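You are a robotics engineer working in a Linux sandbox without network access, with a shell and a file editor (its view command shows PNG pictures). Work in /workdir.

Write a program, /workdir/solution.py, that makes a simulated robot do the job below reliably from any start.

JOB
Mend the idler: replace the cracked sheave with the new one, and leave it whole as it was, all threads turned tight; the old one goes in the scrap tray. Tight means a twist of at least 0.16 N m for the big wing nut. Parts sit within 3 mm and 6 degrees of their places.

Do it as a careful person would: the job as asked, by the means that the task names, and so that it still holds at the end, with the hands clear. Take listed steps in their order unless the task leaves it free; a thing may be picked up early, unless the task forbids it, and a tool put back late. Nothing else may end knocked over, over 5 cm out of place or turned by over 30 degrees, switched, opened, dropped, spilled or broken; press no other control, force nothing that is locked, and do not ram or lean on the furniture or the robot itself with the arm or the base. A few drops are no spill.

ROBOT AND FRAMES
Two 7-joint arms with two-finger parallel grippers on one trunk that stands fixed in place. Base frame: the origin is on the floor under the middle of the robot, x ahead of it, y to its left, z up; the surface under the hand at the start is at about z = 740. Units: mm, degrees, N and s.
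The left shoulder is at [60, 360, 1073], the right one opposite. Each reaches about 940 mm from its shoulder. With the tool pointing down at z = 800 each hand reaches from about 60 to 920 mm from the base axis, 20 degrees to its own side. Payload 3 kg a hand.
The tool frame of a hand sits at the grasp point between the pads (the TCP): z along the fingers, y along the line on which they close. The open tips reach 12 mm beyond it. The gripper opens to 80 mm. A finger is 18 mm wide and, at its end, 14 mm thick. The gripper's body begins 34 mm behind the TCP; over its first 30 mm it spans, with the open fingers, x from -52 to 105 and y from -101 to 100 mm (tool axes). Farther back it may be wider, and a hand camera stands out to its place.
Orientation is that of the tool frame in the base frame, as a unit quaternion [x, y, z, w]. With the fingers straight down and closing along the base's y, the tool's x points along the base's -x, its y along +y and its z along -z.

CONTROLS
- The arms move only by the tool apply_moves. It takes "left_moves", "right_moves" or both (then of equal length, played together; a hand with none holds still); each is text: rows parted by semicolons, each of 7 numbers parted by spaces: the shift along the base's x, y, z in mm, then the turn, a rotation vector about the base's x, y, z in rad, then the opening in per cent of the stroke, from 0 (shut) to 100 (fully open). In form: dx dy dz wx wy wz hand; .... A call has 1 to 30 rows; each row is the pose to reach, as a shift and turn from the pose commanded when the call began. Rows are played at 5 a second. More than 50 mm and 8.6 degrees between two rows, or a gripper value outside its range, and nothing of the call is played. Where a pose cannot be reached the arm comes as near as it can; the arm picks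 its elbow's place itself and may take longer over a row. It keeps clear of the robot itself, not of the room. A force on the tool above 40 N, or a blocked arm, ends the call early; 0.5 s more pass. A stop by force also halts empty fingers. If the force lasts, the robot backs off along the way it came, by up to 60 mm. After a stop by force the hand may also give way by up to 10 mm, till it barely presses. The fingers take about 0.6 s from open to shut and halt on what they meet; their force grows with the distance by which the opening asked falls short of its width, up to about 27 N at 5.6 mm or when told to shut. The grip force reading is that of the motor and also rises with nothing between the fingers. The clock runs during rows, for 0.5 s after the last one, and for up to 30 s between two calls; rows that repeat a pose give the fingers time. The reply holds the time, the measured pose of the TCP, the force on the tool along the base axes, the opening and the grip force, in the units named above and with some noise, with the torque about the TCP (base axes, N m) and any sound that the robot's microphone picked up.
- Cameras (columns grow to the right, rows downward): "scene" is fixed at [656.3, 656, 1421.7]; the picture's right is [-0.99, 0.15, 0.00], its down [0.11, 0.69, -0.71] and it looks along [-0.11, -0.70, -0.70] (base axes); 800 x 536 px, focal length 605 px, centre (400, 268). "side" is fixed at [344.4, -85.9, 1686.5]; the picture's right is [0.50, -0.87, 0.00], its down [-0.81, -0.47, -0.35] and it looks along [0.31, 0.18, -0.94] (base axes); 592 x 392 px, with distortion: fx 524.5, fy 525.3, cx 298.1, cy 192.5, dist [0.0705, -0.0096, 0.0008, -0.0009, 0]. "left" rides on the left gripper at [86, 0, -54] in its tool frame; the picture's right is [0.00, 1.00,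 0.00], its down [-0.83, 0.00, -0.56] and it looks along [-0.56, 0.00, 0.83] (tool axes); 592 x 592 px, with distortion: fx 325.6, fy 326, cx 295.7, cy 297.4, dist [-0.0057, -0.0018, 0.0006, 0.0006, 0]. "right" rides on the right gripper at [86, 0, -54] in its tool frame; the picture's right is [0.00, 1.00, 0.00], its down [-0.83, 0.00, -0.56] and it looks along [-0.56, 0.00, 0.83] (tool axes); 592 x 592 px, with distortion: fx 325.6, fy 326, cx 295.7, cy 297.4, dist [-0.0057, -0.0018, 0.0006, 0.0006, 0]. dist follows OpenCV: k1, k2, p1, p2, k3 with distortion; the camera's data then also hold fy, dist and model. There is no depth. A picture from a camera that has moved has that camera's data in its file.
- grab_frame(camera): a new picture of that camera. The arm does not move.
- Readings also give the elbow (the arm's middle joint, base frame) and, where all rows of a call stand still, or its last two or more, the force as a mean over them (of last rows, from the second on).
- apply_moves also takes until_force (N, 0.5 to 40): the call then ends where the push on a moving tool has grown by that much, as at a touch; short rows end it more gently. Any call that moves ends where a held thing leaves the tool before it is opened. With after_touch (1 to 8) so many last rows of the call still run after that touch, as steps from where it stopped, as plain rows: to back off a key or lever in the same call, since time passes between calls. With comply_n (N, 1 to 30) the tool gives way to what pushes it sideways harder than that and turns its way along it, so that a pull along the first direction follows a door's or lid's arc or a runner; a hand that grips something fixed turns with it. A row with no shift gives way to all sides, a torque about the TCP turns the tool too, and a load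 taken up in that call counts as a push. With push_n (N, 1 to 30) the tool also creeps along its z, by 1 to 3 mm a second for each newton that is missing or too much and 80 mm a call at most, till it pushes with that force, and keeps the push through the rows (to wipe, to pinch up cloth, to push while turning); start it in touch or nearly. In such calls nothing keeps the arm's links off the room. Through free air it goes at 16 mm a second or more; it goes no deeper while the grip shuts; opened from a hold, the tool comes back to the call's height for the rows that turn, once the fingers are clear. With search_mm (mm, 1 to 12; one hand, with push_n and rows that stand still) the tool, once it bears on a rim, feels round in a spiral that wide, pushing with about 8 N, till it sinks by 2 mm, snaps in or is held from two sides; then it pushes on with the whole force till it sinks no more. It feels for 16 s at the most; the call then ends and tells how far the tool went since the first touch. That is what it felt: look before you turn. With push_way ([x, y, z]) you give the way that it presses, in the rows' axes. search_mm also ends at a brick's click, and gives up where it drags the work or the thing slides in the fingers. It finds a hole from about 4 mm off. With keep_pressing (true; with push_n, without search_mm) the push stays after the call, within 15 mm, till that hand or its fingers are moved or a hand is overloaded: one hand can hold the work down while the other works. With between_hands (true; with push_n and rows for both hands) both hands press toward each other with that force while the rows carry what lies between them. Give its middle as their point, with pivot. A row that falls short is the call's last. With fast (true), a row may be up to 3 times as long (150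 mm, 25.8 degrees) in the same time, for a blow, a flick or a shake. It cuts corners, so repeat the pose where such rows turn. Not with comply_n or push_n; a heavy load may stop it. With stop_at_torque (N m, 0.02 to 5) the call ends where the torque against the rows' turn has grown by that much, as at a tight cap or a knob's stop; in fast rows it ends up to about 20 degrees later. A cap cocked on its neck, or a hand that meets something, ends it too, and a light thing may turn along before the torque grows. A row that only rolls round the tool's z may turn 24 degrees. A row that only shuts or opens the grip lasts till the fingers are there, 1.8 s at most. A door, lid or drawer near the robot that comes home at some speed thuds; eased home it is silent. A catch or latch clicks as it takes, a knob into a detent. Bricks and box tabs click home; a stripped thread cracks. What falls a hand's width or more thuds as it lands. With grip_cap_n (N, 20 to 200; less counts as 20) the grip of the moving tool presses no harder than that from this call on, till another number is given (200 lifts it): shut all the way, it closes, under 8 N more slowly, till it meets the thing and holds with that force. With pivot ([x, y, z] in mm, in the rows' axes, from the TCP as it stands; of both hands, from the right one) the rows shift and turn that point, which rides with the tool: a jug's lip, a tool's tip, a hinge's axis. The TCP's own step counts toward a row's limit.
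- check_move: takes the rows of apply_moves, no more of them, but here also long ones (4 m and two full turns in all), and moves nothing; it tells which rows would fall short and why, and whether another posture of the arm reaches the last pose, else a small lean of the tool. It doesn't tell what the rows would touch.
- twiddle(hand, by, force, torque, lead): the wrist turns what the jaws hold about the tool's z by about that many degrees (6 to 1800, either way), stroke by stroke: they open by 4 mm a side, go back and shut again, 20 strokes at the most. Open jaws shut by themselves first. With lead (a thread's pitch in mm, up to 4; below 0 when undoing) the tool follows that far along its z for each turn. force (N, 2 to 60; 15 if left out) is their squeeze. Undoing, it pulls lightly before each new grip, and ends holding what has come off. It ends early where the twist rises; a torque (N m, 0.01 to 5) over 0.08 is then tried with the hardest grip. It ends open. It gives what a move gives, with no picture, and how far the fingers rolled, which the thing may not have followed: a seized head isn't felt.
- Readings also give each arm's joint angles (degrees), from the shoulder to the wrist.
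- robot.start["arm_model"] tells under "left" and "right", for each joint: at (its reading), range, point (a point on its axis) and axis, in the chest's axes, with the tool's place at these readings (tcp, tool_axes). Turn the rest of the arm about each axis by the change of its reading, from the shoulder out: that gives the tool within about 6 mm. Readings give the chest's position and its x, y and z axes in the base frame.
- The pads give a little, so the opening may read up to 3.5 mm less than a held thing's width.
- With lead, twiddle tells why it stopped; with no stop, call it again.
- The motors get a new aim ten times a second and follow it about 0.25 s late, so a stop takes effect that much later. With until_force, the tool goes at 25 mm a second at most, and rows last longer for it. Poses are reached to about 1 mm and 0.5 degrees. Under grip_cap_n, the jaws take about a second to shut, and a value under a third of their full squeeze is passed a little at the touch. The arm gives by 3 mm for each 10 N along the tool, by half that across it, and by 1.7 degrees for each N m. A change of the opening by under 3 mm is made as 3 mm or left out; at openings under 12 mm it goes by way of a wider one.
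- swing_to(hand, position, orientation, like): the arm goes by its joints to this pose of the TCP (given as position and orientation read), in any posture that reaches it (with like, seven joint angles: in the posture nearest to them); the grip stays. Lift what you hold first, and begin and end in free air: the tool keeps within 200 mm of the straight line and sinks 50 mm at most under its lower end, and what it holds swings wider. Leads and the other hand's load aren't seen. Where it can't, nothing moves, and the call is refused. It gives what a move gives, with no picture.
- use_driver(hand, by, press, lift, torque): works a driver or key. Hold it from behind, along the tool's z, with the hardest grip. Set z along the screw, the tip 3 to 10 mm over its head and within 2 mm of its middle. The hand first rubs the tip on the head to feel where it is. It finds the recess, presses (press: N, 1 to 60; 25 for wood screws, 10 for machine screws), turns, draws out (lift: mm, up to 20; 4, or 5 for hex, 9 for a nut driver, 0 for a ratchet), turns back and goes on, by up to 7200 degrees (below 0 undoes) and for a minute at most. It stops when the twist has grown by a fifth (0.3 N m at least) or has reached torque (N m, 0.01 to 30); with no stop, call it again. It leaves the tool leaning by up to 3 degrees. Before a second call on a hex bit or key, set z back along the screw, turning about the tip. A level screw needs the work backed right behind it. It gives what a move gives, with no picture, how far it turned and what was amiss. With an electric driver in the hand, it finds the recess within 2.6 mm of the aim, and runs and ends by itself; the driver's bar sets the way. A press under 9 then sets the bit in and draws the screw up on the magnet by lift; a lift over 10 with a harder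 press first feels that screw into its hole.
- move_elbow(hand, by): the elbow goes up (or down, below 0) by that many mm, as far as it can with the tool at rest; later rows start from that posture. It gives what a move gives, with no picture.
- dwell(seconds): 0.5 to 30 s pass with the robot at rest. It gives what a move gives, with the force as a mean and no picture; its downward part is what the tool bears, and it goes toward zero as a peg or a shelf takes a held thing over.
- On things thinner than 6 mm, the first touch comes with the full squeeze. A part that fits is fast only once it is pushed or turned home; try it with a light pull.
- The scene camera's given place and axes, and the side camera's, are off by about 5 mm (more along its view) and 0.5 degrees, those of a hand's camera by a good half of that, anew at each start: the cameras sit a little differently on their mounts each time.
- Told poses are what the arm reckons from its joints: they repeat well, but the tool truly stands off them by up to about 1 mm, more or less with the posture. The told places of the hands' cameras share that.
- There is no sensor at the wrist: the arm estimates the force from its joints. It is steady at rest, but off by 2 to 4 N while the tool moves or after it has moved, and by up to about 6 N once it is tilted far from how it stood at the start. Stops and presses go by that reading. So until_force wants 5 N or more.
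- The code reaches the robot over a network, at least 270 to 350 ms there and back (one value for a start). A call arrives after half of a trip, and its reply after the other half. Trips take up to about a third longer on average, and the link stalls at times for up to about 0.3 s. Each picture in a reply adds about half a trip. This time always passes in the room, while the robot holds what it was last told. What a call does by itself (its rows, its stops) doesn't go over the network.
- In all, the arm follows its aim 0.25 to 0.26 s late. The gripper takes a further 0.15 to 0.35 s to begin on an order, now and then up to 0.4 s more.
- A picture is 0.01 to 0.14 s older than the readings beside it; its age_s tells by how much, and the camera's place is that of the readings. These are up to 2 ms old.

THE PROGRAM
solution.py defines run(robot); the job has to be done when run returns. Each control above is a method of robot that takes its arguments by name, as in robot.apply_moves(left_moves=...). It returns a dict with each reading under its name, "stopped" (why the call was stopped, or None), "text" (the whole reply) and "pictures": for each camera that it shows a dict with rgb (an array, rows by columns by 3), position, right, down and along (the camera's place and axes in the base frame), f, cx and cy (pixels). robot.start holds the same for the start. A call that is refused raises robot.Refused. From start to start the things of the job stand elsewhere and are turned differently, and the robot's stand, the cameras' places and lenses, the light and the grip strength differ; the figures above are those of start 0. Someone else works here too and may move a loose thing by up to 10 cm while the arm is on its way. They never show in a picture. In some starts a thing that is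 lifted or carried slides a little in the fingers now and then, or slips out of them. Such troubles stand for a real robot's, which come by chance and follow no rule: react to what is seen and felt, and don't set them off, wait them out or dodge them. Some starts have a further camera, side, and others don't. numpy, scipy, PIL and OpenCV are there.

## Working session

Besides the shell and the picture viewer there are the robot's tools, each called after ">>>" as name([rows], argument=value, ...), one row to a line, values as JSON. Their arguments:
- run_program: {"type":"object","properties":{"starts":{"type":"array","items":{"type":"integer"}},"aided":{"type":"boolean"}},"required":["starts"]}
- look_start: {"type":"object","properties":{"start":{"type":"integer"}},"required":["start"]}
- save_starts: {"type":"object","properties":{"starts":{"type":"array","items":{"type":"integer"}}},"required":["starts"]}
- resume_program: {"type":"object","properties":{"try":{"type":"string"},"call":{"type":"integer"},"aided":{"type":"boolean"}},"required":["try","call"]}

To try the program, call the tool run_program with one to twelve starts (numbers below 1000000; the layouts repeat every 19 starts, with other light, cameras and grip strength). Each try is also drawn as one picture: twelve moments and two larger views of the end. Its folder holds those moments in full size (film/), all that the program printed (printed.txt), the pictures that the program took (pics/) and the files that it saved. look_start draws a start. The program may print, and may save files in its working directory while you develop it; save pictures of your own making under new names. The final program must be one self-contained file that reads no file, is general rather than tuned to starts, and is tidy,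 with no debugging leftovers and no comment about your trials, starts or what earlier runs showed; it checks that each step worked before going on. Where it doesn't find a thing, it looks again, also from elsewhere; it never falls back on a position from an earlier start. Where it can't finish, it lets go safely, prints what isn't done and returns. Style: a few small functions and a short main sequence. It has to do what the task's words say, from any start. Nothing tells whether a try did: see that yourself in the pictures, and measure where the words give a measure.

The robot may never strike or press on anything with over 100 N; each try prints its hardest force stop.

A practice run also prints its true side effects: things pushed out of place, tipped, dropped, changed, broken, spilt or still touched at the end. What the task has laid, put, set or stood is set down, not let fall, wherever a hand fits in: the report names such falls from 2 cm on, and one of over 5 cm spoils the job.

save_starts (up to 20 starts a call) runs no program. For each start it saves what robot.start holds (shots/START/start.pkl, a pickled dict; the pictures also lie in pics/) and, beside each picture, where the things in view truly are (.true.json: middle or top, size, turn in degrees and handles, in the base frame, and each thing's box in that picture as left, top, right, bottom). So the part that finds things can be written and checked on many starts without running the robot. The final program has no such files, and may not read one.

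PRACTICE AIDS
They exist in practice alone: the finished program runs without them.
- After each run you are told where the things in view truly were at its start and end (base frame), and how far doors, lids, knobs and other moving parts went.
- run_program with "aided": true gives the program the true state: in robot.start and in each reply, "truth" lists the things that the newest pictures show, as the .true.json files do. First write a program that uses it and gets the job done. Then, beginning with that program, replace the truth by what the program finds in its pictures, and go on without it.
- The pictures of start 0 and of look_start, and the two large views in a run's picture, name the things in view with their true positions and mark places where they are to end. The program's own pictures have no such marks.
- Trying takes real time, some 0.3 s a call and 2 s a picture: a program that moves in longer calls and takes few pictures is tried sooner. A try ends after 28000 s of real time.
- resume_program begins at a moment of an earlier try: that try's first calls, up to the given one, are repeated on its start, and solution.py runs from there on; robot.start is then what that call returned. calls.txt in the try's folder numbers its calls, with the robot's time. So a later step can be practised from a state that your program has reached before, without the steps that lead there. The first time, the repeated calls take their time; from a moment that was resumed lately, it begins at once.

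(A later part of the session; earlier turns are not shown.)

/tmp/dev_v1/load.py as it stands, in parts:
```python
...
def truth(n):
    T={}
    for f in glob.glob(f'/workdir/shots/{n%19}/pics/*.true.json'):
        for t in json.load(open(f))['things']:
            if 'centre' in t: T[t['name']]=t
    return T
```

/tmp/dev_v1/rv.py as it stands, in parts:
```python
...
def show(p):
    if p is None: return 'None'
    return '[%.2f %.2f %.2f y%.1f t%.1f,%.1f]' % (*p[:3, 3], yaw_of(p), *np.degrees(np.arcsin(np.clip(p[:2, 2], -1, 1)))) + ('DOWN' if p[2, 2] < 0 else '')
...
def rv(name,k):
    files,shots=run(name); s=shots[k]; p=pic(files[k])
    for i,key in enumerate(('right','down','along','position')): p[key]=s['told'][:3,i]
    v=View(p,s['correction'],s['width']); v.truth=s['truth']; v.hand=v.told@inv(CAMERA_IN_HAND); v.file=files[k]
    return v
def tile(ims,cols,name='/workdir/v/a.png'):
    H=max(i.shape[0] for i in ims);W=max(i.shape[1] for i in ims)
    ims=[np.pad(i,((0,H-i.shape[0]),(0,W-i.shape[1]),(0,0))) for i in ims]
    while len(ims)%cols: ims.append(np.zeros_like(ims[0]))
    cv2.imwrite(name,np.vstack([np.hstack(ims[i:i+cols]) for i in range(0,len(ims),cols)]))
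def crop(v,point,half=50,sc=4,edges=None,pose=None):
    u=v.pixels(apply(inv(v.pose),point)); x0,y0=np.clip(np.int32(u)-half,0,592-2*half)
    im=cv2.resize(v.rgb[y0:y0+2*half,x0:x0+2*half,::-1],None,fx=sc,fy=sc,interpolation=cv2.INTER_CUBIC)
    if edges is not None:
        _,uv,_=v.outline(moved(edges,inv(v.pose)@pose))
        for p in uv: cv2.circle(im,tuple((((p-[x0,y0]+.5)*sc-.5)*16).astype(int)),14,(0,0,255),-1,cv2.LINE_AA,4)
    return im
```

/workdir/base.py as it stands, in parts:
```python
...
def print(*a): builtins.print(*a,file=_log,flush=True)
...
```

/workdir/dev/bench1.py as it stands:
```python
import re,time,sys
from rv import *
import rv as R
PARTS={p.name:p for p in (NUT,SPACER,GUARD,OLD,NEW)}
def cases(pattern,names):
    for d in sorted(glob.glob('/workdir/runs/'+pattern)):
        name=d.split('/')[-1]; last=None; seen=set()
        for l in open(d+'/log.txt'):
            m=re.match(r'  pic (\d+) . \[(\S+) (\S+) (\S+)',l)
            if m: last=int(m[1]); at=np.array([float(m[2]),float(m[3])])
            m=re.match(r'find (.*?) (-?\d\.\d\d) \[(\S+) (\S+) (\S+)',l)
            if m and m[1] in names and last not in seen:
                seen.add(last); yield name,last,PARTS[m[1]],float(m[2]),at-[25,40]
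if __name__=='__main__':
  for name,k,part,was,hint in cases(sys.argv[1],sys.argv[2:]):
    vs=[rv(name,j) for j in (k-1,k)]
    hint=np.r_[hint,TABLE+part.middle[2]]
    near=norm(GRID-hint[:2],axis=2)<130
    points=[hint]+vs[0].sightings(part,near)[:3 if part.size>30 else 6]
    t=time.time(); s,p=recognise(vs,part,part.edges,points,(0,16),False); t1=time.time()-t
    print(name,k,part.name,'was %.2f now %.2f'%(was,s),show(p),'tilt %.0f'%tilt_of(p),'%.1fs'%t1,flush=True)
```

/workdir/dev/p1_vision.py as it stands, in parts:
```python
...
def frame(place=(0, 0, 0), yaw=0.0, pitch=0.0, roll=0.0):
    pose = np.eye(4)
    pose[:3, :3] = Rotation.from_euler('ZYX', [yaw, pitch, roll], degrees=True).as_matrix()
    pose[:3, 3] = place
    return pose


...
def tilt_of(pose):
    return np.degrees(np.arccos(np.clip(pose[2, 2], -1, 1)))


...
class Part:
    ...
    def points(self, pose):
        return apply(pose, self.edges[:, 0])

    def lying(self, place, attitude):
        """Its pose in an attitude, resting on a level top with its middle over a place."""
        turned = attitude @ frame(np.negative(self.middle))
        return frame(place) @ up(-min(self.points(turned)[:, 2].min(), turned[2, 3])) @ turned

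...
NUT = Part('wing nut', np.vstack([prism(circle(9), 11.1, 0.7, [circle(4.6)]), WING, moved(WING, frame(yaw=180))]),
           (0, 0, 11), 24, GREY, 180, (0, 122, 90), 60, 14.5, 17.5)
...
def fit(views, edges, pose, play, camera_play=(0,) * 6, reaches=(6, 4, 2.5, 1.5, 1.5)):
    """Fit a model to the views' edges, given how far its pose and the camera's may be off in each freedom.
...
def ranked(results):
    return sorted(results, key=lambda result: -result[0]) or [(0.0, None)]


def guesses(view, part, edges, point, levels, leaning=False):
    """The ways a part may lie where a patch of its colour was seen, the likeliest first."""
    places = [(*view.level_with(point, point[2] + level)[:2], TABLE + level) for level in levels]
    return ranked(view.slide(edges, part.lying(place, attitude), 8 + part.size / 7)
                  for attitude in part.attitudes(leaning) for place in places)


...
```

>>> run_program(starts=[17,18,0,1], aided=true)

```text
start 17: the program ran to its end; ended at 556 s after 261 calls; force stops 0; side effects: none; picture: runs/018_start17/film.png
truly, at the start (base frame, mm): idler foot middle [622.0, -26.0, 778.0], turned -83.0 degrees; sheave middle [760.0, -219.0, 759.0], turned -16.0 degrees; yellow cable guard middle [622.0, -29.0, 796.0], turned -83.0 degrees; big wing nut middle [619.0, -4.0, 811.0], turned -83.0 degrees; cracked sheave middle [619.0, -4.0, 773.0], turned -83.0 degrees; scrap tray top [700.0, 255.0, 744.0], turned -90.0 degrees; sheave board middle [712.0, -201.0, 748.0], turned -92.0 degrees; scrap tray middle [700.0, 255.0, 755.0], turned -90.0 degrees; idler leaflet middle [922.0, 108.0, 885.0], turned -92.0 degrees
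truly, at the end (base frame, mm): idler foot middle [622.0, -26.0, 778.0], turned -83.0 degrees; sheave middle [760.0, -219.0, 759.0], turned -16.0 degrees; yellow cable guard middle [623.0, -28.0, 796.0], turned -83.0 degrees; big wing nut middle [507.0, -150.0, 749.0], turned -42.0 degrees; cracked sheave middle [619.0, -4.0, 773.0], turned -83.0 degrees; scrap tray top [700.0, 255.0, 744.0], turned -90.0 degrees; scrap tray middle [700.0, 255.0, 755.0], turned -90.0 degrees; sheave board middle [712.0, -201.0, 748.0], turned -92.0 degrees
unscrew the wing nut: tumbled; trying again
take off the wing nut: the wings had to be pressed level first; trying again
take off the wing nut: the jaws missed the wing nut; trying again
take off the wing nut: the wing nut had to be drawn clear first; trying again
take off the wing nut: tumbled; trying again
take off the wing nut: the wings had to be pressed level first; trying again
take off the wing nut: the wings had to be pressed level first; trying again
take off the wing nut: the wings had to be pressed level first; trying again
take off the wing nut: the wings had to be pressed level first; trying again
take off the wing nut: the wings had to be pressed level first; trying again
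take off the wing nut: the wings had to be pressed level first; trying again
take off the wing nut: the wings had to be pressed level first; trying again
take off the wing nut: the wings had to be pressed level first; trying again
take off the wing nut: the wings had to be pressed level first; trying again
take off the wing nut: the wings had to be pressed level first; trying again
take off the wing nut: the wings had to be pressed level first; trying again
take off the wing nut: the wings had to be pressed level first; trying again
take off the wing nut: the wings had to be pressed level first; trying again
take off the wing nut: the wings had to be pressed level first; trying again
take off the wing nut: the wings had to be pressed level first; trying again
take off the wing nut: the wings had to be pressed level first; trying again
Stopped, as too many attempts. Not done: take off the wing nut, take off the cable guard, take off the spacer, scrap the cracked sheave, fit the new sheave, fit the spacer, fit the cable guard, fit the wing nut, tighten the wing nut, check the scrap tray.

start 18: the program ran to its end; ended at 423 s after 147 calls; force stops 0; side effects: none; picture: runs/018_start18/film.png
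truly, at the start (base frame, mm): idler foot middle [731.0, -68.0, 778.0], turned -93.0 degrees; sheave middle [690.0, -248.0, 757.0], turned 131.0 degrees; idler spacer middle [732.0, -46.0, 787.0], turned -93.0 degrees; yellow cable guard middle [731.0, -71.0, 796.0], turned -93.0 degrees; big wing nut middle [732.0, -46.0, 811.0], turned -93.0 degrees; cracked sheave middle [732.0, -46.0, 773.0], turned -93.0 degrees; scrap tray top [700.0, 155.0, 744.0], turned -90.0 degrees; scrap tray middle [700.0, 155.0, 755.0], turned -90.0 degrees; sheave board middle [716.0, -315.0, 748.0], turned -104.0 degrees; idler leaflet middle [918.0, -53.0, 885.0], turned -93.0 degrees; duster middle [774.0, 529.0, 760.0], its own corners [[704.0, 443.0, 741.0], [802.0, 486.0, 741.0], [869.0, 648.0, 758.0], [751.0, 462.0, 798.0]], 27% lying open
truly, at the end (base frame, mm): idler foot middle [731.0, -68.0, 778.0], turned -93.0 degrees; sheave middle [690.0, -248.0, 757.0], turned 131.0 degrees; idler spacer middle [732.0, -46.0, 787.0], turned -93.0 degrees; yellow cable guard middle [731.0, -70.0, 796.0], turned -93.0 degrees; big wing nut middle [839.0, -62.0, 109.0], turned 9.0 degrees; cracked sheave middle [732.0, -46.0, 773.0], turned -93.0 degrees; scrap tray top [700.0, 155.0, 744.0], turned -90.0 degrees; sheave board middle [716.0, -315.0, 748.0], turned -104.0 degrees; duster middle [774.0, 529.0, 760.0], its own corners [[704.0, 443.0, 741.0], [802.0, 486.0, 741.0], [869.0, 648.0, 758.0], [751.0, 462.0, 798.0]], 27% lying open
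unscrew the wing nut: the wing nut slipped out; trying again
Stopped, as the wing nut cannot be found. Not done: unscrew the wing nut, take off the wing nut, take off the cable guard, take off the spacer, scrap the cracked sheave, fit the new sheave, fit the spacer, fit the cable guard, fit the wing nut, tighten the wing nut, check the scrap tray.

start 0: the program ran to its end; ended at 584 s after 284 calls; force stops 0; side effects: none; picture: runs/018_start0/film.png
truly, at the start (base frame, mm): idler foot middle [635.0, -3.0, 778.0], turned -30.0 degrees; sheave middle [719.0, -180.0, 759.0], turned 37.0 degrees; idler spacer middle [616.0, 8.0, 787.0], turned -30.0 degrees; yellow cable guard middle [637.0, -5.0, 796.0], turned -30.0 degrees; big wing nut middle [616.0, 8.0, 811.0], turned -30.0 degrees; cracked sheave middle [616.0, 8.0, 773.0], turned -30.0 degrees; scrap tray top [650.0, 255.0, 744.0], turned -90.0 degrees; sheave board middle [708.0, -218.0, 748.0], turned -69.0 degrees; scrap tray middle [650.0, 255.0, 755.0], turned -90.0 degrees; idler leaflet middle [865.0, 36.0, 885.0], turned -88.0 degrees
truly, at the end (base frame, mm): idler foot middle [635.0, -3.0, 778.0], turned -30.0 degrees; sheave middle [719.0, -180.0, 759.0], turned 37.0 degrees; idler spacer middle [616.0, 8.0, 787.0], turned -30.0 degrees; yellow cable guard middle [637.0, -5.0, 796.0], turned -30.0 degrees; big wing nut middle [508.0, 79.0, 749.0], turned 119.0 degrees; cracked sheave middle [616.0, 8.0, 773.0], turned -30.0 degrees; scrap tray top [650.0, 255.0, 744.0], turned -90.0 degrees; scrap tray middle [650.0, 255.0, 755.0], turned -90.0 degrees; sheave board middle [708.0, -218.0, 748.0], turned -69.0 degrees
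unscrew the wing nut: tumbled; trying again
take off the wing nut: tumbled; trying again
take off the wing nut: tumbled; trying again
take off the wing nut: the wing nut had to be drawn clear first; trying again
take off the wing nut: the wings had to be pressed level first; trying again
take off the wing nut: the wings had to be pressed level first; trying again
take off the wing nut: the wings had to be pressed level first; trying again
take off the wing nut: the wings had to be pressed level first; trying again
take off the wing nut: the wings had to be pressed level first; trying again
take off the wing nut: the wings had to be pressed level first; trying again
take off the wing nut: the wings had to be pressed level first; trying again
take off the wing nut: the wings had to be pressed level first; trying again
take off the wing nut: the wings had to be pressed level first; trying again
take off the wing nut: the wings had to be pressed level first; trying again
take off the wing nut: the wings had to be pressed level first; trying again
take off the wing nut: the wings had to be pressed level first; trying again
take off the wing nut: stopped in row 5 (right hand): the held thing left the tool; the commanded pose is now the measured one; trying again
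the wing nut slipped out
take off the wing nut: tumbled; trying again
take off the wing nut: the wing nut is not where it was; trying again
take off the wing nut: the jaws missed the wing nut; trying again
take off the wing nut: the wing nut had to be drawn clear first; trying again
Stopped, as too many attempts. Not done: take off the wing nut, take off the cable guard, take off the spacer, scrap the cracked sheave, fit the new sheave, fit the spacer, fit the cable guard, fit the wing nut, tighten the wing nut, check the scrap tray.

start 1: the program ran to its end; ended at 786 s after 360 calls; force stops 0; side effects: none; picture: runs/018_start1/film.png
truly, at the start (base frame, mm): idler foot middle [735.0, 60.0, 778.0], turned -25.0 degrees; sheave middle [741.0, -119.0, 759.0], turned -25.0 degrees; idler spacer middle [715.0, 69.0, 787.0], turned -25.0 degrees; yellow cable guard middle [738.0, 58.0, 796.0], turned -25.0 degrees; big wing nut middle [715.0, 69.0, 811.0], turned -25.0 degrees; cracked sheave middle [715.0, 69.0, 773.0], turned -25.0 degrees; scrap tray top [700.0, 305.0, 744.0], turned -90.0 degrees; scrap tray middle [700.0, 305.0, 755.0], turned -90.0 degrees; sheave board middle [777.0, -108.0, 748.0], turned -93.0 degrees; idler leaflet middle [926.0, 211.0, 885.0], turned -89.0 degrees
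truly, at the end (base frame, mm): idler foot middle [735.0, 60.0, 778.0], turned -25.0 degrees; sheave middle [715.0, 69.0, 773.0], turned -25.0 degrees; yellow cable guard middle [737.0, 58.0, 796.0], turned -25.0 degrees; big wing nut middle [644.0, -74.0, 748.0], turned -20.0 degrees; cracked sheave middle [713.0, 300.0, 753.0], turned -26.0 degrees; scrap tray top [714.0, 300.0, 744.0], turned -90.0 degrees; scrap tray middle [714.0, 300.0, 755.0], turned -90.0 degrees
unscrew the wing nut: tumbled; trying again
take off the cable guard: tumbled; trying again
take off the spacer: the left hand fell short; trying again
tumbled
the spacer slipped out
take off the spacer: the left hand fell short; trying again
fit the new sheave: the right hand fell short; trying again
Stopped, as the wing nut cannot be found. Not done: fit the wing nut, tighten the wing nut, check the scrap tray.
```

```bash
cd /workdir; grep -B9 -A6 'SETBACK the wing nut slipped' runs/018_start18/log.txt | cut -c1-260; echo; grep -A12 -m1 '^level' runs/018_start17/log.txt | cut -c1-200; grep '^level\|find wing' runs/018_start17/log.txt | cut -c1-130 | head -24
```

```text
  go r t195 [731.9 -46.0 822.2 y110.0 t0.0,0.0] -> [731.7 -45.4 821.9 y110.0 t0.4,0.1] w 17.0 F [-0.8, 1.0, 2.4] Mz 0.08  
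  go r t196 [731.9 -46.0 825.7 y110.0 t0.0,0.0] -> [731.7 -45.4 821.9 y110.0 t0.4,0.1] w 17.0 F [1.3, 2.1, -3.6] Mz 0.13  
  go r t197 [731.9 -46.0 822.2 y110.0 t0.0,0.0] -> [731.7 -45.4 821.9 y110.0 t0.4,0.1] w 17.0 F [-1.1, 0.8, 1.7] Mz 0.14  
  go r t202 [731.9 -46.0 822.2 y-70.0 t0.0,0.0] -> [731.9 -46.1 822.2 y-70.3 t-0.4,0.2] w 17.0 F [-0.2, -1.1, 0.7] Mz 0.27  
  go r t204 [731.9 -46.0 822.9 y110.0 t0.0,0.0] -> [732.1 -46.1 822.2 y110.0 t0.2,-0.3] w 17.0 F [1.0, -0.6, 0.4] Mz 0.16  
  go r t206 [731.9 -46.0 826.4 y110.0 t0.0,0.0] -> [732.2 -46.1 826.2 y110.0 t0.3,-0.2] w 17.0 F [1.3, -1.3, -0.6] Mz 0.01  
  go r t207 [731.9 -46.0 822.9 y110.0 t0.0,0.0] -> [732.1 -46.2 822.3 y110.0 t0.3,-0.2] w 17.0 F [1.3, -1.1, 0.9] Mz 0.08  
  go r t209 [731.9 -46.0 862.0 y110.0 t0.0,0.0] -> [732.2 -46.4 861.5 y110.0 t0.3,-0.2] w 17.0 F [1.0, -0.5, -0.4] Mz 0.14  
  go r t213 [576.0 -60.0 870.0 y-19.0 t33.3,12.8] -> [576.1 -60.3 869.7 y-19.1 t33.1,12.8] w 0.0 F [2.2, 1.6, 1.3] Mz 0.29  stopped in row 18 (right hand): the held thing left the tool; the commanded pose is now the measured one heard: thud
SETBACK the wing nut slipped out
  go r t216 [576.1 -60.3 869.7 y-19.1 t33.1,12.8] -> [576.2 -60.3 869.6 y-19.0 t33.1,12.9] w 40.0 F [2.2, 1.6, 1.2] Mz 0.29   heard: thud, thud
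== unscrew the wing nut
  go r t218 [601.1 -100.3 890.0 y-0.0 t0.0,0.0] -> [601.3 -99.5 889.8 y-0.1 t-0.2,0.2] w 40.0 F [0.2, -2.0, 0.5] Mz 0.08  
  pic 19 r [601.1 -99.2 889.9 y-0.1 t-0.2,0.3]
  go r t221 [601.1 -20.3 890.0 y-0.0 t-0.0,0.0] -> [601.8 -22.1 891.4 y-0.1 t0.2,-0.1] w 40.0 F [0.5, -0.7, -0.4] Mz 0.09  
  pic 20 r [601.0 -21.8 891.4 y-0.1 t0.2,0.0]

level 0.14869718954331185
  go r t228 [603.4 -187.8 784.7 y27.5 t0.0,0.0] -> [603.3 -188.1 784.3 y27.7 t0.2,-0.2] w 25.9 F [-0.3, 0.7, -0.2] Mz 0.18  
  go r t230 [603.4 -187.8 762.7 y27.5 t0.0,0.0] -> [603.8 -188.0 763.2 y27.7 t0.2,-0.2] w 25.9 F [-0.6, 0.4, 1.2] Mz 0.21 {'until_force': 5} stopped in row 6 (right hand): the force on the tool change
  go r t233 [603.8 -188.0 862.0 y27.7 t0.2,-0.2] -> [603.1 -187.4 861.0 y27.7 t0.2,-0.2] w 25.9 F [-0.8, -0.3, 0.4] Mz 0.13  
SETBACK the wings had to be pressed level first
  go r t234 [603.8 -188.0 862.0 y27.7 t0.2,-0.2] -> [603.2 -187.4 861.0 y27.7 t0.2,-0.2] w 43.9 F [-0.7, -0.4, 0.3] Mz 0.14  
== take off the wing nut
  go r t236 [630.2 -226.9 890.0 y-0.0 t-0.0,-0.0] -> [630.1 -226.2 889.3 y-0.1 t0.0,0.2] w 43.9 F [-0.2, 0.8, -0.4] Mz -0.05  
  pic 23 r [630.1 -225.8 889.5 y-0.0 t-0.1,0.2]
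  go r t238 [630.2 -146.9 890.0 y-0.0 t0.0,-0.0] -> [630.3 -147.6 889.2 y-0.0 t-0.1,0.3] w 43.9 F [0.4, -0.7, -1.1] Mz 0.02  
  pic 24 r [629.7 -147.0 889.9 y0.0 t-0.0,0.3]
find wing nut 0.51 [595.8 -192.8 748.0 y168.5 t62.5,26.7] err [0.59 0.19 0.21] tyaw 118.0 ttilt 90 
grip wing nut [610.8 -185.2 757.0 y26.8 t-17.8,-8.9] intrusion -5.2
find wing nut 0.46 [595.6 -191.9 748.2 y160.8 t61.3,27.3] err [0.28 0.14 0.71] tyaw 118.0 ttilt 90 
find wing nut 0.48 [595.5 -191.9 748.3 y176.3 t62.0,27.4] err [0.17 0.13 0.31] tyaw 118.0 ttilt 90 
level 0.14869718954331185
find wing nut 0.51 [595.8 -192.8 748.0 y168.5 t62.5,26.7] err [0.59 0.19 0.21] tyaw 118.0 ttilt 90 
find wing nut 0.56 [596.0 -191.0 739.2 y154.3 t1.0,-0.0] err [ 0.2  -0.01 -0.82] tyaw 155.0 ttilt 0 
find wing nut 0.57 [596.5 -225.9 740.3 y150.0 t0.7,0.4] err [-0.4   0.14  0.26] tyaw 150.0 ttilt 0 
find wing nut 0.51 [506.3 -139.7 749.9 y45.1 t-42.4,-47.6] err [-1.08  1.15  1.02] tyaw -42.0 ttilt 90 
level 0.1545901821454522
find wing nut 0.51 [510.2 -142.7 749.5 y-143.2 t-42.7,-47.2]DOWN err [-0.29  0.25  0.01] tyaw -42.0 ttilt 90 
level -0.2559541152221396
find wing nut 0.55 [507.4 -139.3 750.0 y76.6 t-39.8,-49.3]DOWN err [ 0.32  1.39 -0.41] tyaw -42.0 ttilt 90 
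level 0.24154845204949774
find wing nut 0.52 [510.3 -142.7 750.0 y-140.9 t-42.9,-47.0]DOWN err [-0.23  0.28  0.58] tyaw -42.0 ttilt 90 
level -0.25622848986776087
find wing nut 0.51 [511.2 -142.9 750.1 y-145.3 t-43.4,-46.5]DOWN err [-0.39  1.08  0.51] tyaw -43.0 ttilt 90 
level -0.25068430677395553
find wing nut 0.53 [512.0 -143.3 749.6 y-144.9 t-43.0,-46.8]DOWN err [-0.51  0.64  0.03] tyaw -42.0 ttilt 90 
level -0.24325896816959316
find wing nut 0.52 [512.9 -143.6 749.4 y-141.5 t-42.3,-47.6]DOWN err [ 0.5   1.24 -0.05] tyaw -42.0 ttilt 90 
level -0.25299585080099424
find wing nut 0.50 [513.3 -144.3 749.5 y-140.6 t-42.3,-47.6]DOWN err [-0.05  0.58  0.09] tyaw -41.0 ttilt 90 
level -0.24442714251009837
find wing nut 0.56 [510.3 -140.4 749.2 y83.5 t-38.3,-50.7]DOWN err [ 0.52  1.13 -1.21] tyaw -41.0 ttilt 90 
level 0.2013245405254063
```

View /workdir/runs/018_start18/film.png

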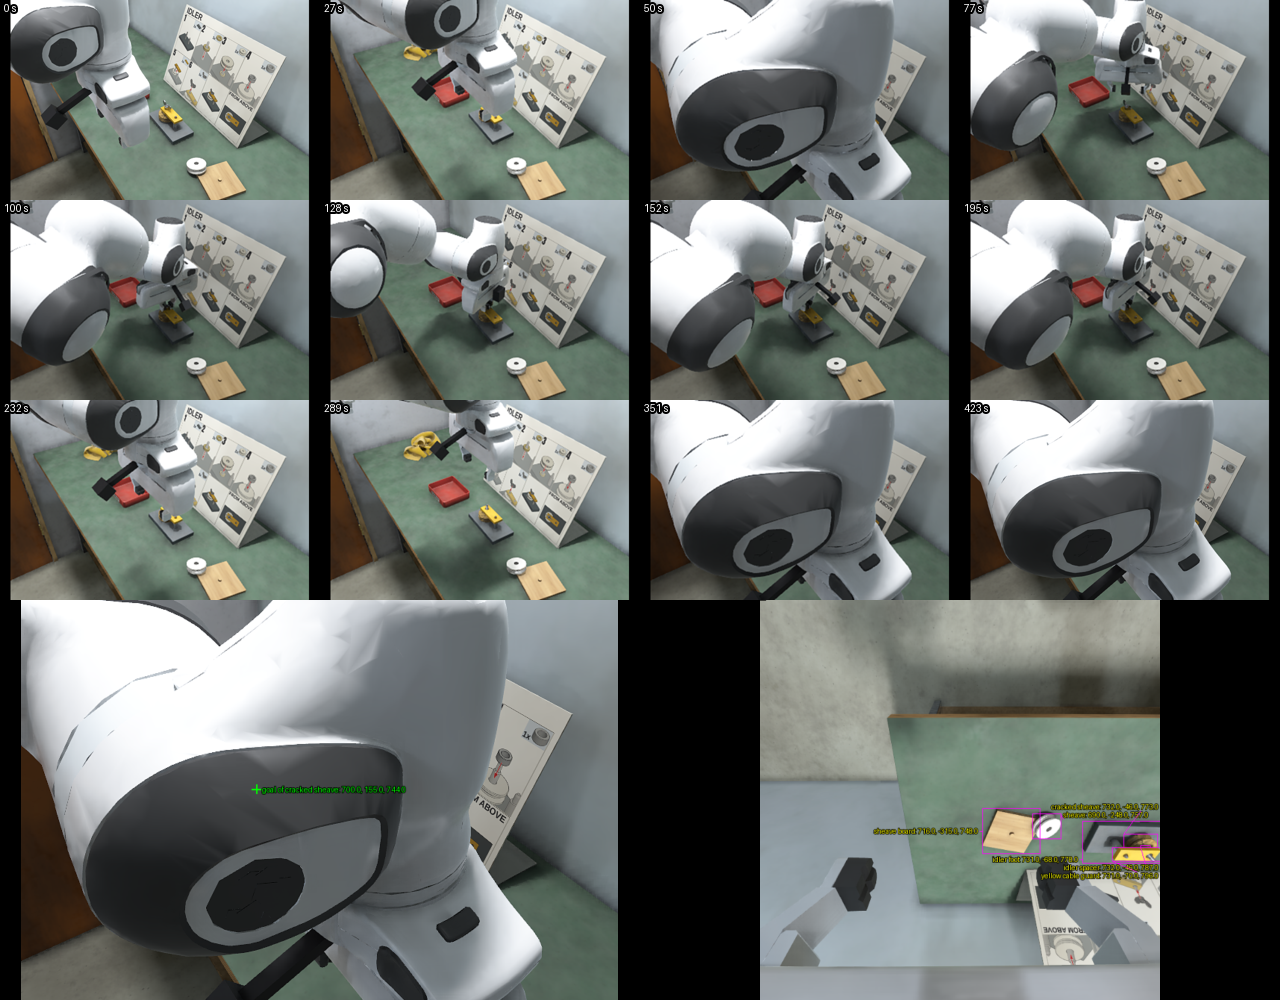

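```bash
cd /workdir; export PYTHONPATH=$PYTHONPATH:/workdir/dev; grep 'wing nut\|TUMBLE' runs/018_start1/log.txt | cut -c1-140 | head -30; grep -B2 'fell short' runs/018_start1/log.txt | cut -c1-170; python3 dev/bench1.py '018_start1' 'wing nut' | head -8; grep -n -A3 'fit the wing nut' runs/018_start1/log.txt | cut -c1-100 | head
```

```text
== unscrew the wing nut
on stud wing nut 0.55 [0.1 -0.3 61.1 y-0.2 t0.4,0.1]
TUMBLE wing nut [588.0 10.0 815.0 y17.2 t12.1,35.7] [587.5 10.1 815.2 y17.0 t12.1,36.0]
== unscrew the wing nut
find wing nut 0.40 [581.7 -17.1 750.7 y-161.3 t20.3,-53.1]DOWN err [ 0.54 -0.87 -2.74] tyaw 22.0 ttilt 122 
find wing nut 0.32 [680.9 68.1 770.9 y81.1 t62.2,-12.5] err [105.6   90.67  27.41] tyaw 22.0 ttilt 122 leaning
  hint wing nut 0.30 [582.9 -16.6 753.2 y-168.0 t10.2,-56.0]DOWN
find wing nut 0.49 [580.6 -17.1 753.9 y-159.3 t19.5,-50.4]DOWN err [-0.76 -0.53 -0.08] tyaw 22.0 ttilt 122 
== take off the wing nut
find wing nut 0.50 [580.9 -17.0 753.8 y23.6 t19.1,-50.9]DOWN err [-0.46 -0.57 -0.12] tyaw 22.0 ttilt 122 
grip wing nut [584.3 -25.0 751.0 y112.9 t0.0,0.0] intrusion -3.0
pick wing nut 0.50 [580.7 -16.9 754.3 y23.7 t19.3,-50.8]DOWN err [-0.72 -0.41  0.32] tyaw 22.0 ttilt 122
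set down wing nut [638.8 -64.3 751.7 y-70.0 t11.2,-32.2] intrusion -0.7
TUMBLE cable guard [588.0 108.0 810.0 y31.9 t-19.8,33.1] [587.9 107.9 809.7 y31.8 t-19.9,32.9]
TUMBLE spacer [576.0 214.0 785.0 y35.3 t48.8,32.2] [578.1 214.5 789.6 y35.0 t47.8,31.8]
== fit the wing nut
find wing nut 0.55 [638.8 -63.4 752.9 y22.6 t-16.0,54.0]DOWN err [ 0.72 -0.47 -0.79] tyaw -160.0 ttilt 122 
grip wing nut [635.9 -55.0 751.3 y-71.2 t0.0,0.0] intrusion -3.3
pick wing nut 0.48 [638.2 -63.4 753.9 y22.5 t-16.2,53.6]DOWN err [ 0.15 -0.57  0.15] tyaw -160.0 ttilt 122
set down wing nut [646.8 -65.8 751.9 y70.0 t10.8,31.1] intrusion -0.7
== fit the wing nut
find wing nut 0.43 [647.6 -65.1 753.2 y145.4 t-17.4,-58.4]DOWN err [ 0.27 -0.51  0.49] tyaw -20.0 ttilt 122 
find wing nut 0.29 [705.9 -127.2 776.0 y65.4 t54.0,-1.5] err [ 70.77 -53.5   34.43] tyaw -20.0 ttilt 122 leaning
  hint wing nut 0.27 [856.7 3.1 753.2 y-72.0 t53.8,15.2]DOWN
find wing nut 0.32 [812.1 31.4 757.9 y57.5 t-51.4,22.2]DOWN err [159.55 109.58   4.45] tyaw -20.0 ttilt 122 
find wing nut 0.29 [846.6 126.0 755.1 y-80.4 t48.1,0.3] err [210.83 200.04  14.41] tyaw -20.0 ttilt 122 leaning
  hint wing nut 0.24 [647.5 -66.0 753.2 y156.0 t-20.2,-50.8]DOWN
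find wing nut 0.42 [648.2 -65.5 752.7 y142.4 t-19.3,-58.1]DOWN err [ 0.55 -0.88  0.11] tyaw -20.0 ttilt 122 
find wing nut 0.31 [697.9 -121.8 787.2 y70.1 t54.2,-3.0] err [ 62.82 -48.36  45.57] tyaw -20.0 ttilt 122 leaning
  hint wing nut 0.21 [775.4 46.9 753.2 y24.0 t-20.2,50.8]DOWN
  go l t346 [715.4 68.4 862.0 y-0.0 t-0.2,-0.6] -> [715.8 69.0 862.1 y-0.1 t-0.0,-0.3] w 21.3 F [-1.4, -0.1, -0.5] Mz 0.09  
  go l t348 [576.0 8.0 870.0 y-7.5 t57.9,-6.4] -> [598.3 18.4 869.5 y-5.9 t48.4,-4.7] w 21.3 F [1.2, -0.7, 0.3] Mz -0.23  
SETBACK the left hand fell short
--
== take off the spacer
  go l t364 [601.0 174.0 890.0 y-0.0 t-0.0,-0.0] -> [601.0 174.8 795.9 y-1.3 t-3.0,0.3] w 39.9 F [0.3, -0.5, 0.3] Mz 0.19  
SETBACK the left hand fell short
--
  go r t459 [740.3 -119.2 862.0 y-0.0 t-0.2,-0.1] -> [741.3 -119.0 861.7 y-0.0 t-0.0,-0.1] w 52.1 F [-0.5, 0.4, -1.4] Mz 0.07  
  go r t461 [686.0 -136.0 870.0 y52.2 t32.4,43.7] -> [712.6 -128.5 865.9 y26.0 t24.3,18.3] w 52.1 F [0.0, 1.8, -0.6] Mz 0.0  
SETBACK the right hand fell short
018_start1 20 wing nut was 0.40 now 0.40 [581.72 -17.08 750.66 y-161.3 t20.3,-53.1]DOWN tilt 119 1.8s
018_start1 24 wing nut was 0.49 now 0.49 [580.60 -17.03 753.99 y-158.0 t19.4,-50.4]DOWN tilt 123 1.7s
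018_start1 26 wing nut was 0.50 now 0.50 [580.94 -17.02 753.80 y23.6 t19.1,-50.9]DOWN tilt 123 1.7s
018_start1 79 wing nut was 0.55 now 0.54 [638.78 -63.35 752.89 y22.6 t-16.0,53.8]DOWN tilt 121 2.0s
018_start1 82 wing nut was 0.43 now 0.42 [647.58 -65.16 753.20 y145.3 t-17.5,-58.4]DOWN tilt 115 2.0s
018_start1 86 wing nut was 0.32 now 0.33 [704.14 81.77 775.93 y162.6 t64.0,-25.8] tilt 87 2.0s
018_start1 88 wing nut was 0.42 now 0.43 [648.48 -65.73 751.72 y143.9 t-19.5,-57.4]DOWN tilt 115 2.0s
018_start1 90 wing nut was 0.41 now 0.41 [703.43 80.29 776.64 y168.3 t64.3,-25.6] tilt 88 2.1s
404:== fit the wing nut
405-  go l t581 [663.0 -102.0 890.0 y0.0 t0.0,0.0] -> [663.1 -102.1 890.3 y0.2 t0.1,0.0] w 47.1 F [-
406-  pic 78 l [662.8 -102.5 890.2 y0.2 t0.0,0.1]
407-  go l t583 [663.0 -22.0 890.0 y-0.0 t0.0,-0.0] -> [662.8 -22.1 890.3 y-0.3 t-0.1,0.1] w 47.1 F 
--
422:== fit the wing nut
423-  go l t610 [671.0 -108.0 890.0 y-0.0 t-0.0,-0.0] -> [671.2 -107.8 889.6 y-0.1 t-0.0,-0.3] w 62.
424-  pic 81 l [671.4 -108.1 889.9 y0.1 t-0.2,-0.3]
425-  go l t612 [671.0 -28.0 890.0 y-0.0 t-0.0,-0.0] -> [670.2 -27.9 890.3 y0.1 t0.2,0.2] w 62.3 F [Traceback (most recent call last):
  File "/workdir/dev/bench1.py", line 21, in <module>
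    print(name,k,part.name,'was %.2f now %.2f'%(was,s),show(p),'tilt %.0f'%tilt_of(p),'%.1fs'%t1,flush=True)
    ~~~~~^^^^^^^^^^^^^^^^^^^^^^^^^^^^^^^^^^^^^^^^^^^^^^^^^^^^^^^^^^^^^^^^^^^^^^^^^^^^^^^^^^^^^^^^^^^^^^^^^^^
BrokenPipeError: [Errno 32] Broken pipe
Exception ignored on flushing sys.stdout:
BrokenPipeError: [Errno 32] Broken pipe
```

```bash
cd /workdir; export PYTHONPATH=$PYTHONPATH:/workdir/dev; grep -A9 'TUMBLE spacer' runs/018_start1/log.txt | cut -c1-200;  grep -B4 'TUMBLE spacer' runs/018_start1/log.txt | cut -c1-200; cat > /tmp/a.py <<'EOF'
from rv import *
ims=[]
for a,c,y in ((19,(575.3,-22.6),22),(81,(644,-74),-20),(87,(644,-74),-20)):
    vs=[rv('018_start1',k) for k in (a,a+1)]
    t=vs[0].truth['big wing nut']; print(t['centre'],t['yaw'],t['tilt'])
    best=ranked(fit(vs,NUT.edges,NUT.lying((*t['centre'][:2],740),frame(yaw=t['yaw']+s,roll=122)),(1,1,1,2,2,2),reaches=(4,2.5,1.5,1.5)) for s in (0,180))[0]
    print(best[0],show(best[1]),tilt_of(best[1]),best[1][2,0],NUT.points(best[1])[:,2].min())
    g=guesses(vs[0],NUT,NUT.edges,np.array(t['centre'],float)+[0,0,3],(0,16))
    print([('%.2f'%s,show(p),int(tilt_of(p))) for s,p in g[:4]])
    for v in vs: ims.append(crop(v,np.array(t['centre'],float),45,4,NUT.edges,best[1]))
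tile(ims,3)
EOF
python3 /tmp/a.py
```

```text
TUMBLE spacer [576.0 214.0 785.0 y35.3 t48.8,32.2] [578.1 214.5 789.6 y35.0 t47.8,31.8]
  go l t357 [576.0 214.0 880.0 y35.3 t48.8,32.2] -> [579.1 214.3 790.7 y35.0 t46.9,31.6] w 69.9 F [-0.7, -0.7, 0.3] Mz -0.2  
  go l t359 [576.0 214.0 862.0 y35.3 t48.8,32.2] -> [580.4 213.8 779.1 y35.1 t44.1,30.8] w 0.0 F [-3.5, -0.3, 32.5] Mz 0.1  
  go l t361 [576.0 214.0 862.0 y35.3 t48.8,32.2] -> [580.4 214.0 778.7 y34.9 t44.0,30.8] w 39.9 F [-3.1, -1.2, 32.9] Mz 0.1  
== take off the spacer
  go l t364 [601.0 174.0 890.0 y-0.0 t-0.0,-0.0] -> [601.0 174.8 795.9 y-1.3 t-3.0,0.3] w 39.9 F [0.3, -0.5, 0.3] Mz 0.19  
SETBACK the left hand fell short
  go l t365 [601.0 174.8 862.0 y-1.3 t-3.0,0.3] -> [600.5 174.3 862.0 y-1.1 t-3.0,0.1] w 58.1 F [-0.9, -0.2, 0.9] Mz 0.17  
== take off the spacer
  go l t367 [601.0 174.0 890.0 y0.0 t0.0,-0.0] -> [600.0 174.0 889.6 y0.3 t-0.3,-0.0] w 58.1 F [-1.3, 0.5, -1.5] Mz 0.02  
  go l t349 [598.3 18.4 862.0 y-5.9 t48.4,-4.7] -> [597.8 19.3 861.8 y-6.0 t48.6,-4.8] w 21.3 F [0.9, 0.5, 0.3] Mz 0.0  
  pic 37 l [598.2 18.0 861.0 y-6.0 t48.4,-4.8]
  go l t352 [576.0 214.0 870.0 y35.3 t48.8,32.2] -> [575.5 214.3 870.9 y35.0 t49.0,32.0] w 21.3 F [-0.7, -2.1, -1.1] Mz -0.12  
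  go l t353 [576.0 214.0 785.0 y35.3 t48.8,32.2] -> [578.1 214.5 789.6 y35.0 t47.8,31.8] w 21.3 F [-1.9, -1.8, 16.6] Mz 0.03  
TUMBLE spacer [576.0 214.0 785.0 y35.3 t48.8,32.2] [578.1 214.5 789.6 y35.0 t47.8,31.8]
[585.0, -25.0, 748.0] 22.0 122
0.42489091791620104 [581.02 -17.15 753.57 y-158.1 t19.2,-51.1]DOWN 122.28909010864398 0.007738244819522681 740.0944948897778
[('0.35', '[581.21 -17.91 753.25 y-156.0 t20.2,-50.8]DOWN', 122), ('0.31', '[576.21 -18.12 769.25 y-156.0 t20.2,-50.8]DOWN', 122), ('0.23', '[583.06 -17.30 753.25 y-168.0 t10.2,-56.0]DOWN', 122), ('0.22', '[587.86 -19.71 748.99 y-0.0 t0.0,-90.0]', 89)]
[644.0, -74.0, 748.0] -20.0 122
0.402146765706646 [647.83 -65.34 753.14 y158.3 t-16.4,-52.7]DOWN 122.40172192059484 0.01686228935784666 739.4518508136198
[('0.28', '[649.22 -65.48 753.25 y156.0 t-20.2,-50.8]DOWN', 122), ('0.23', '[644.06 -69.53 769.25 y156.0 t-20.2,-50.8]DOWN', 122), ('0.21', '[647.02 -73.04 769.25 y144.0 t-29.9,-43.3]DOWN', 122), ('0.20', '[652.34 -69.31 753.25 y144.0 t-29.9,-43.3]DOWN', 122)]
[644.0, -74.0, 748.0] -20.0 122
0.41460130779702364 [648.08 -65.17 753.05 y157.8 t-16.6,-52.9]DOWN 122.11957289043694 0.01968426184894983 739.4059653538782
[('0.28', '[649.22 -65.48 753.25 y156.0 t-20.2,-50.8]DOWN', 122), ('0.25', '[645.20 -70.06 769.25 y156.0 t-20.2,-50.8]DOWN', 122), ('0.23', '[645.94 -64.88 753.25 y168.0 t-10.2,-56.0]DOWN', 122), ('0.22', '[640.81 -68.19 769.25 y168.0 t-10.2,-56.0]DOWN', 122)]
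```

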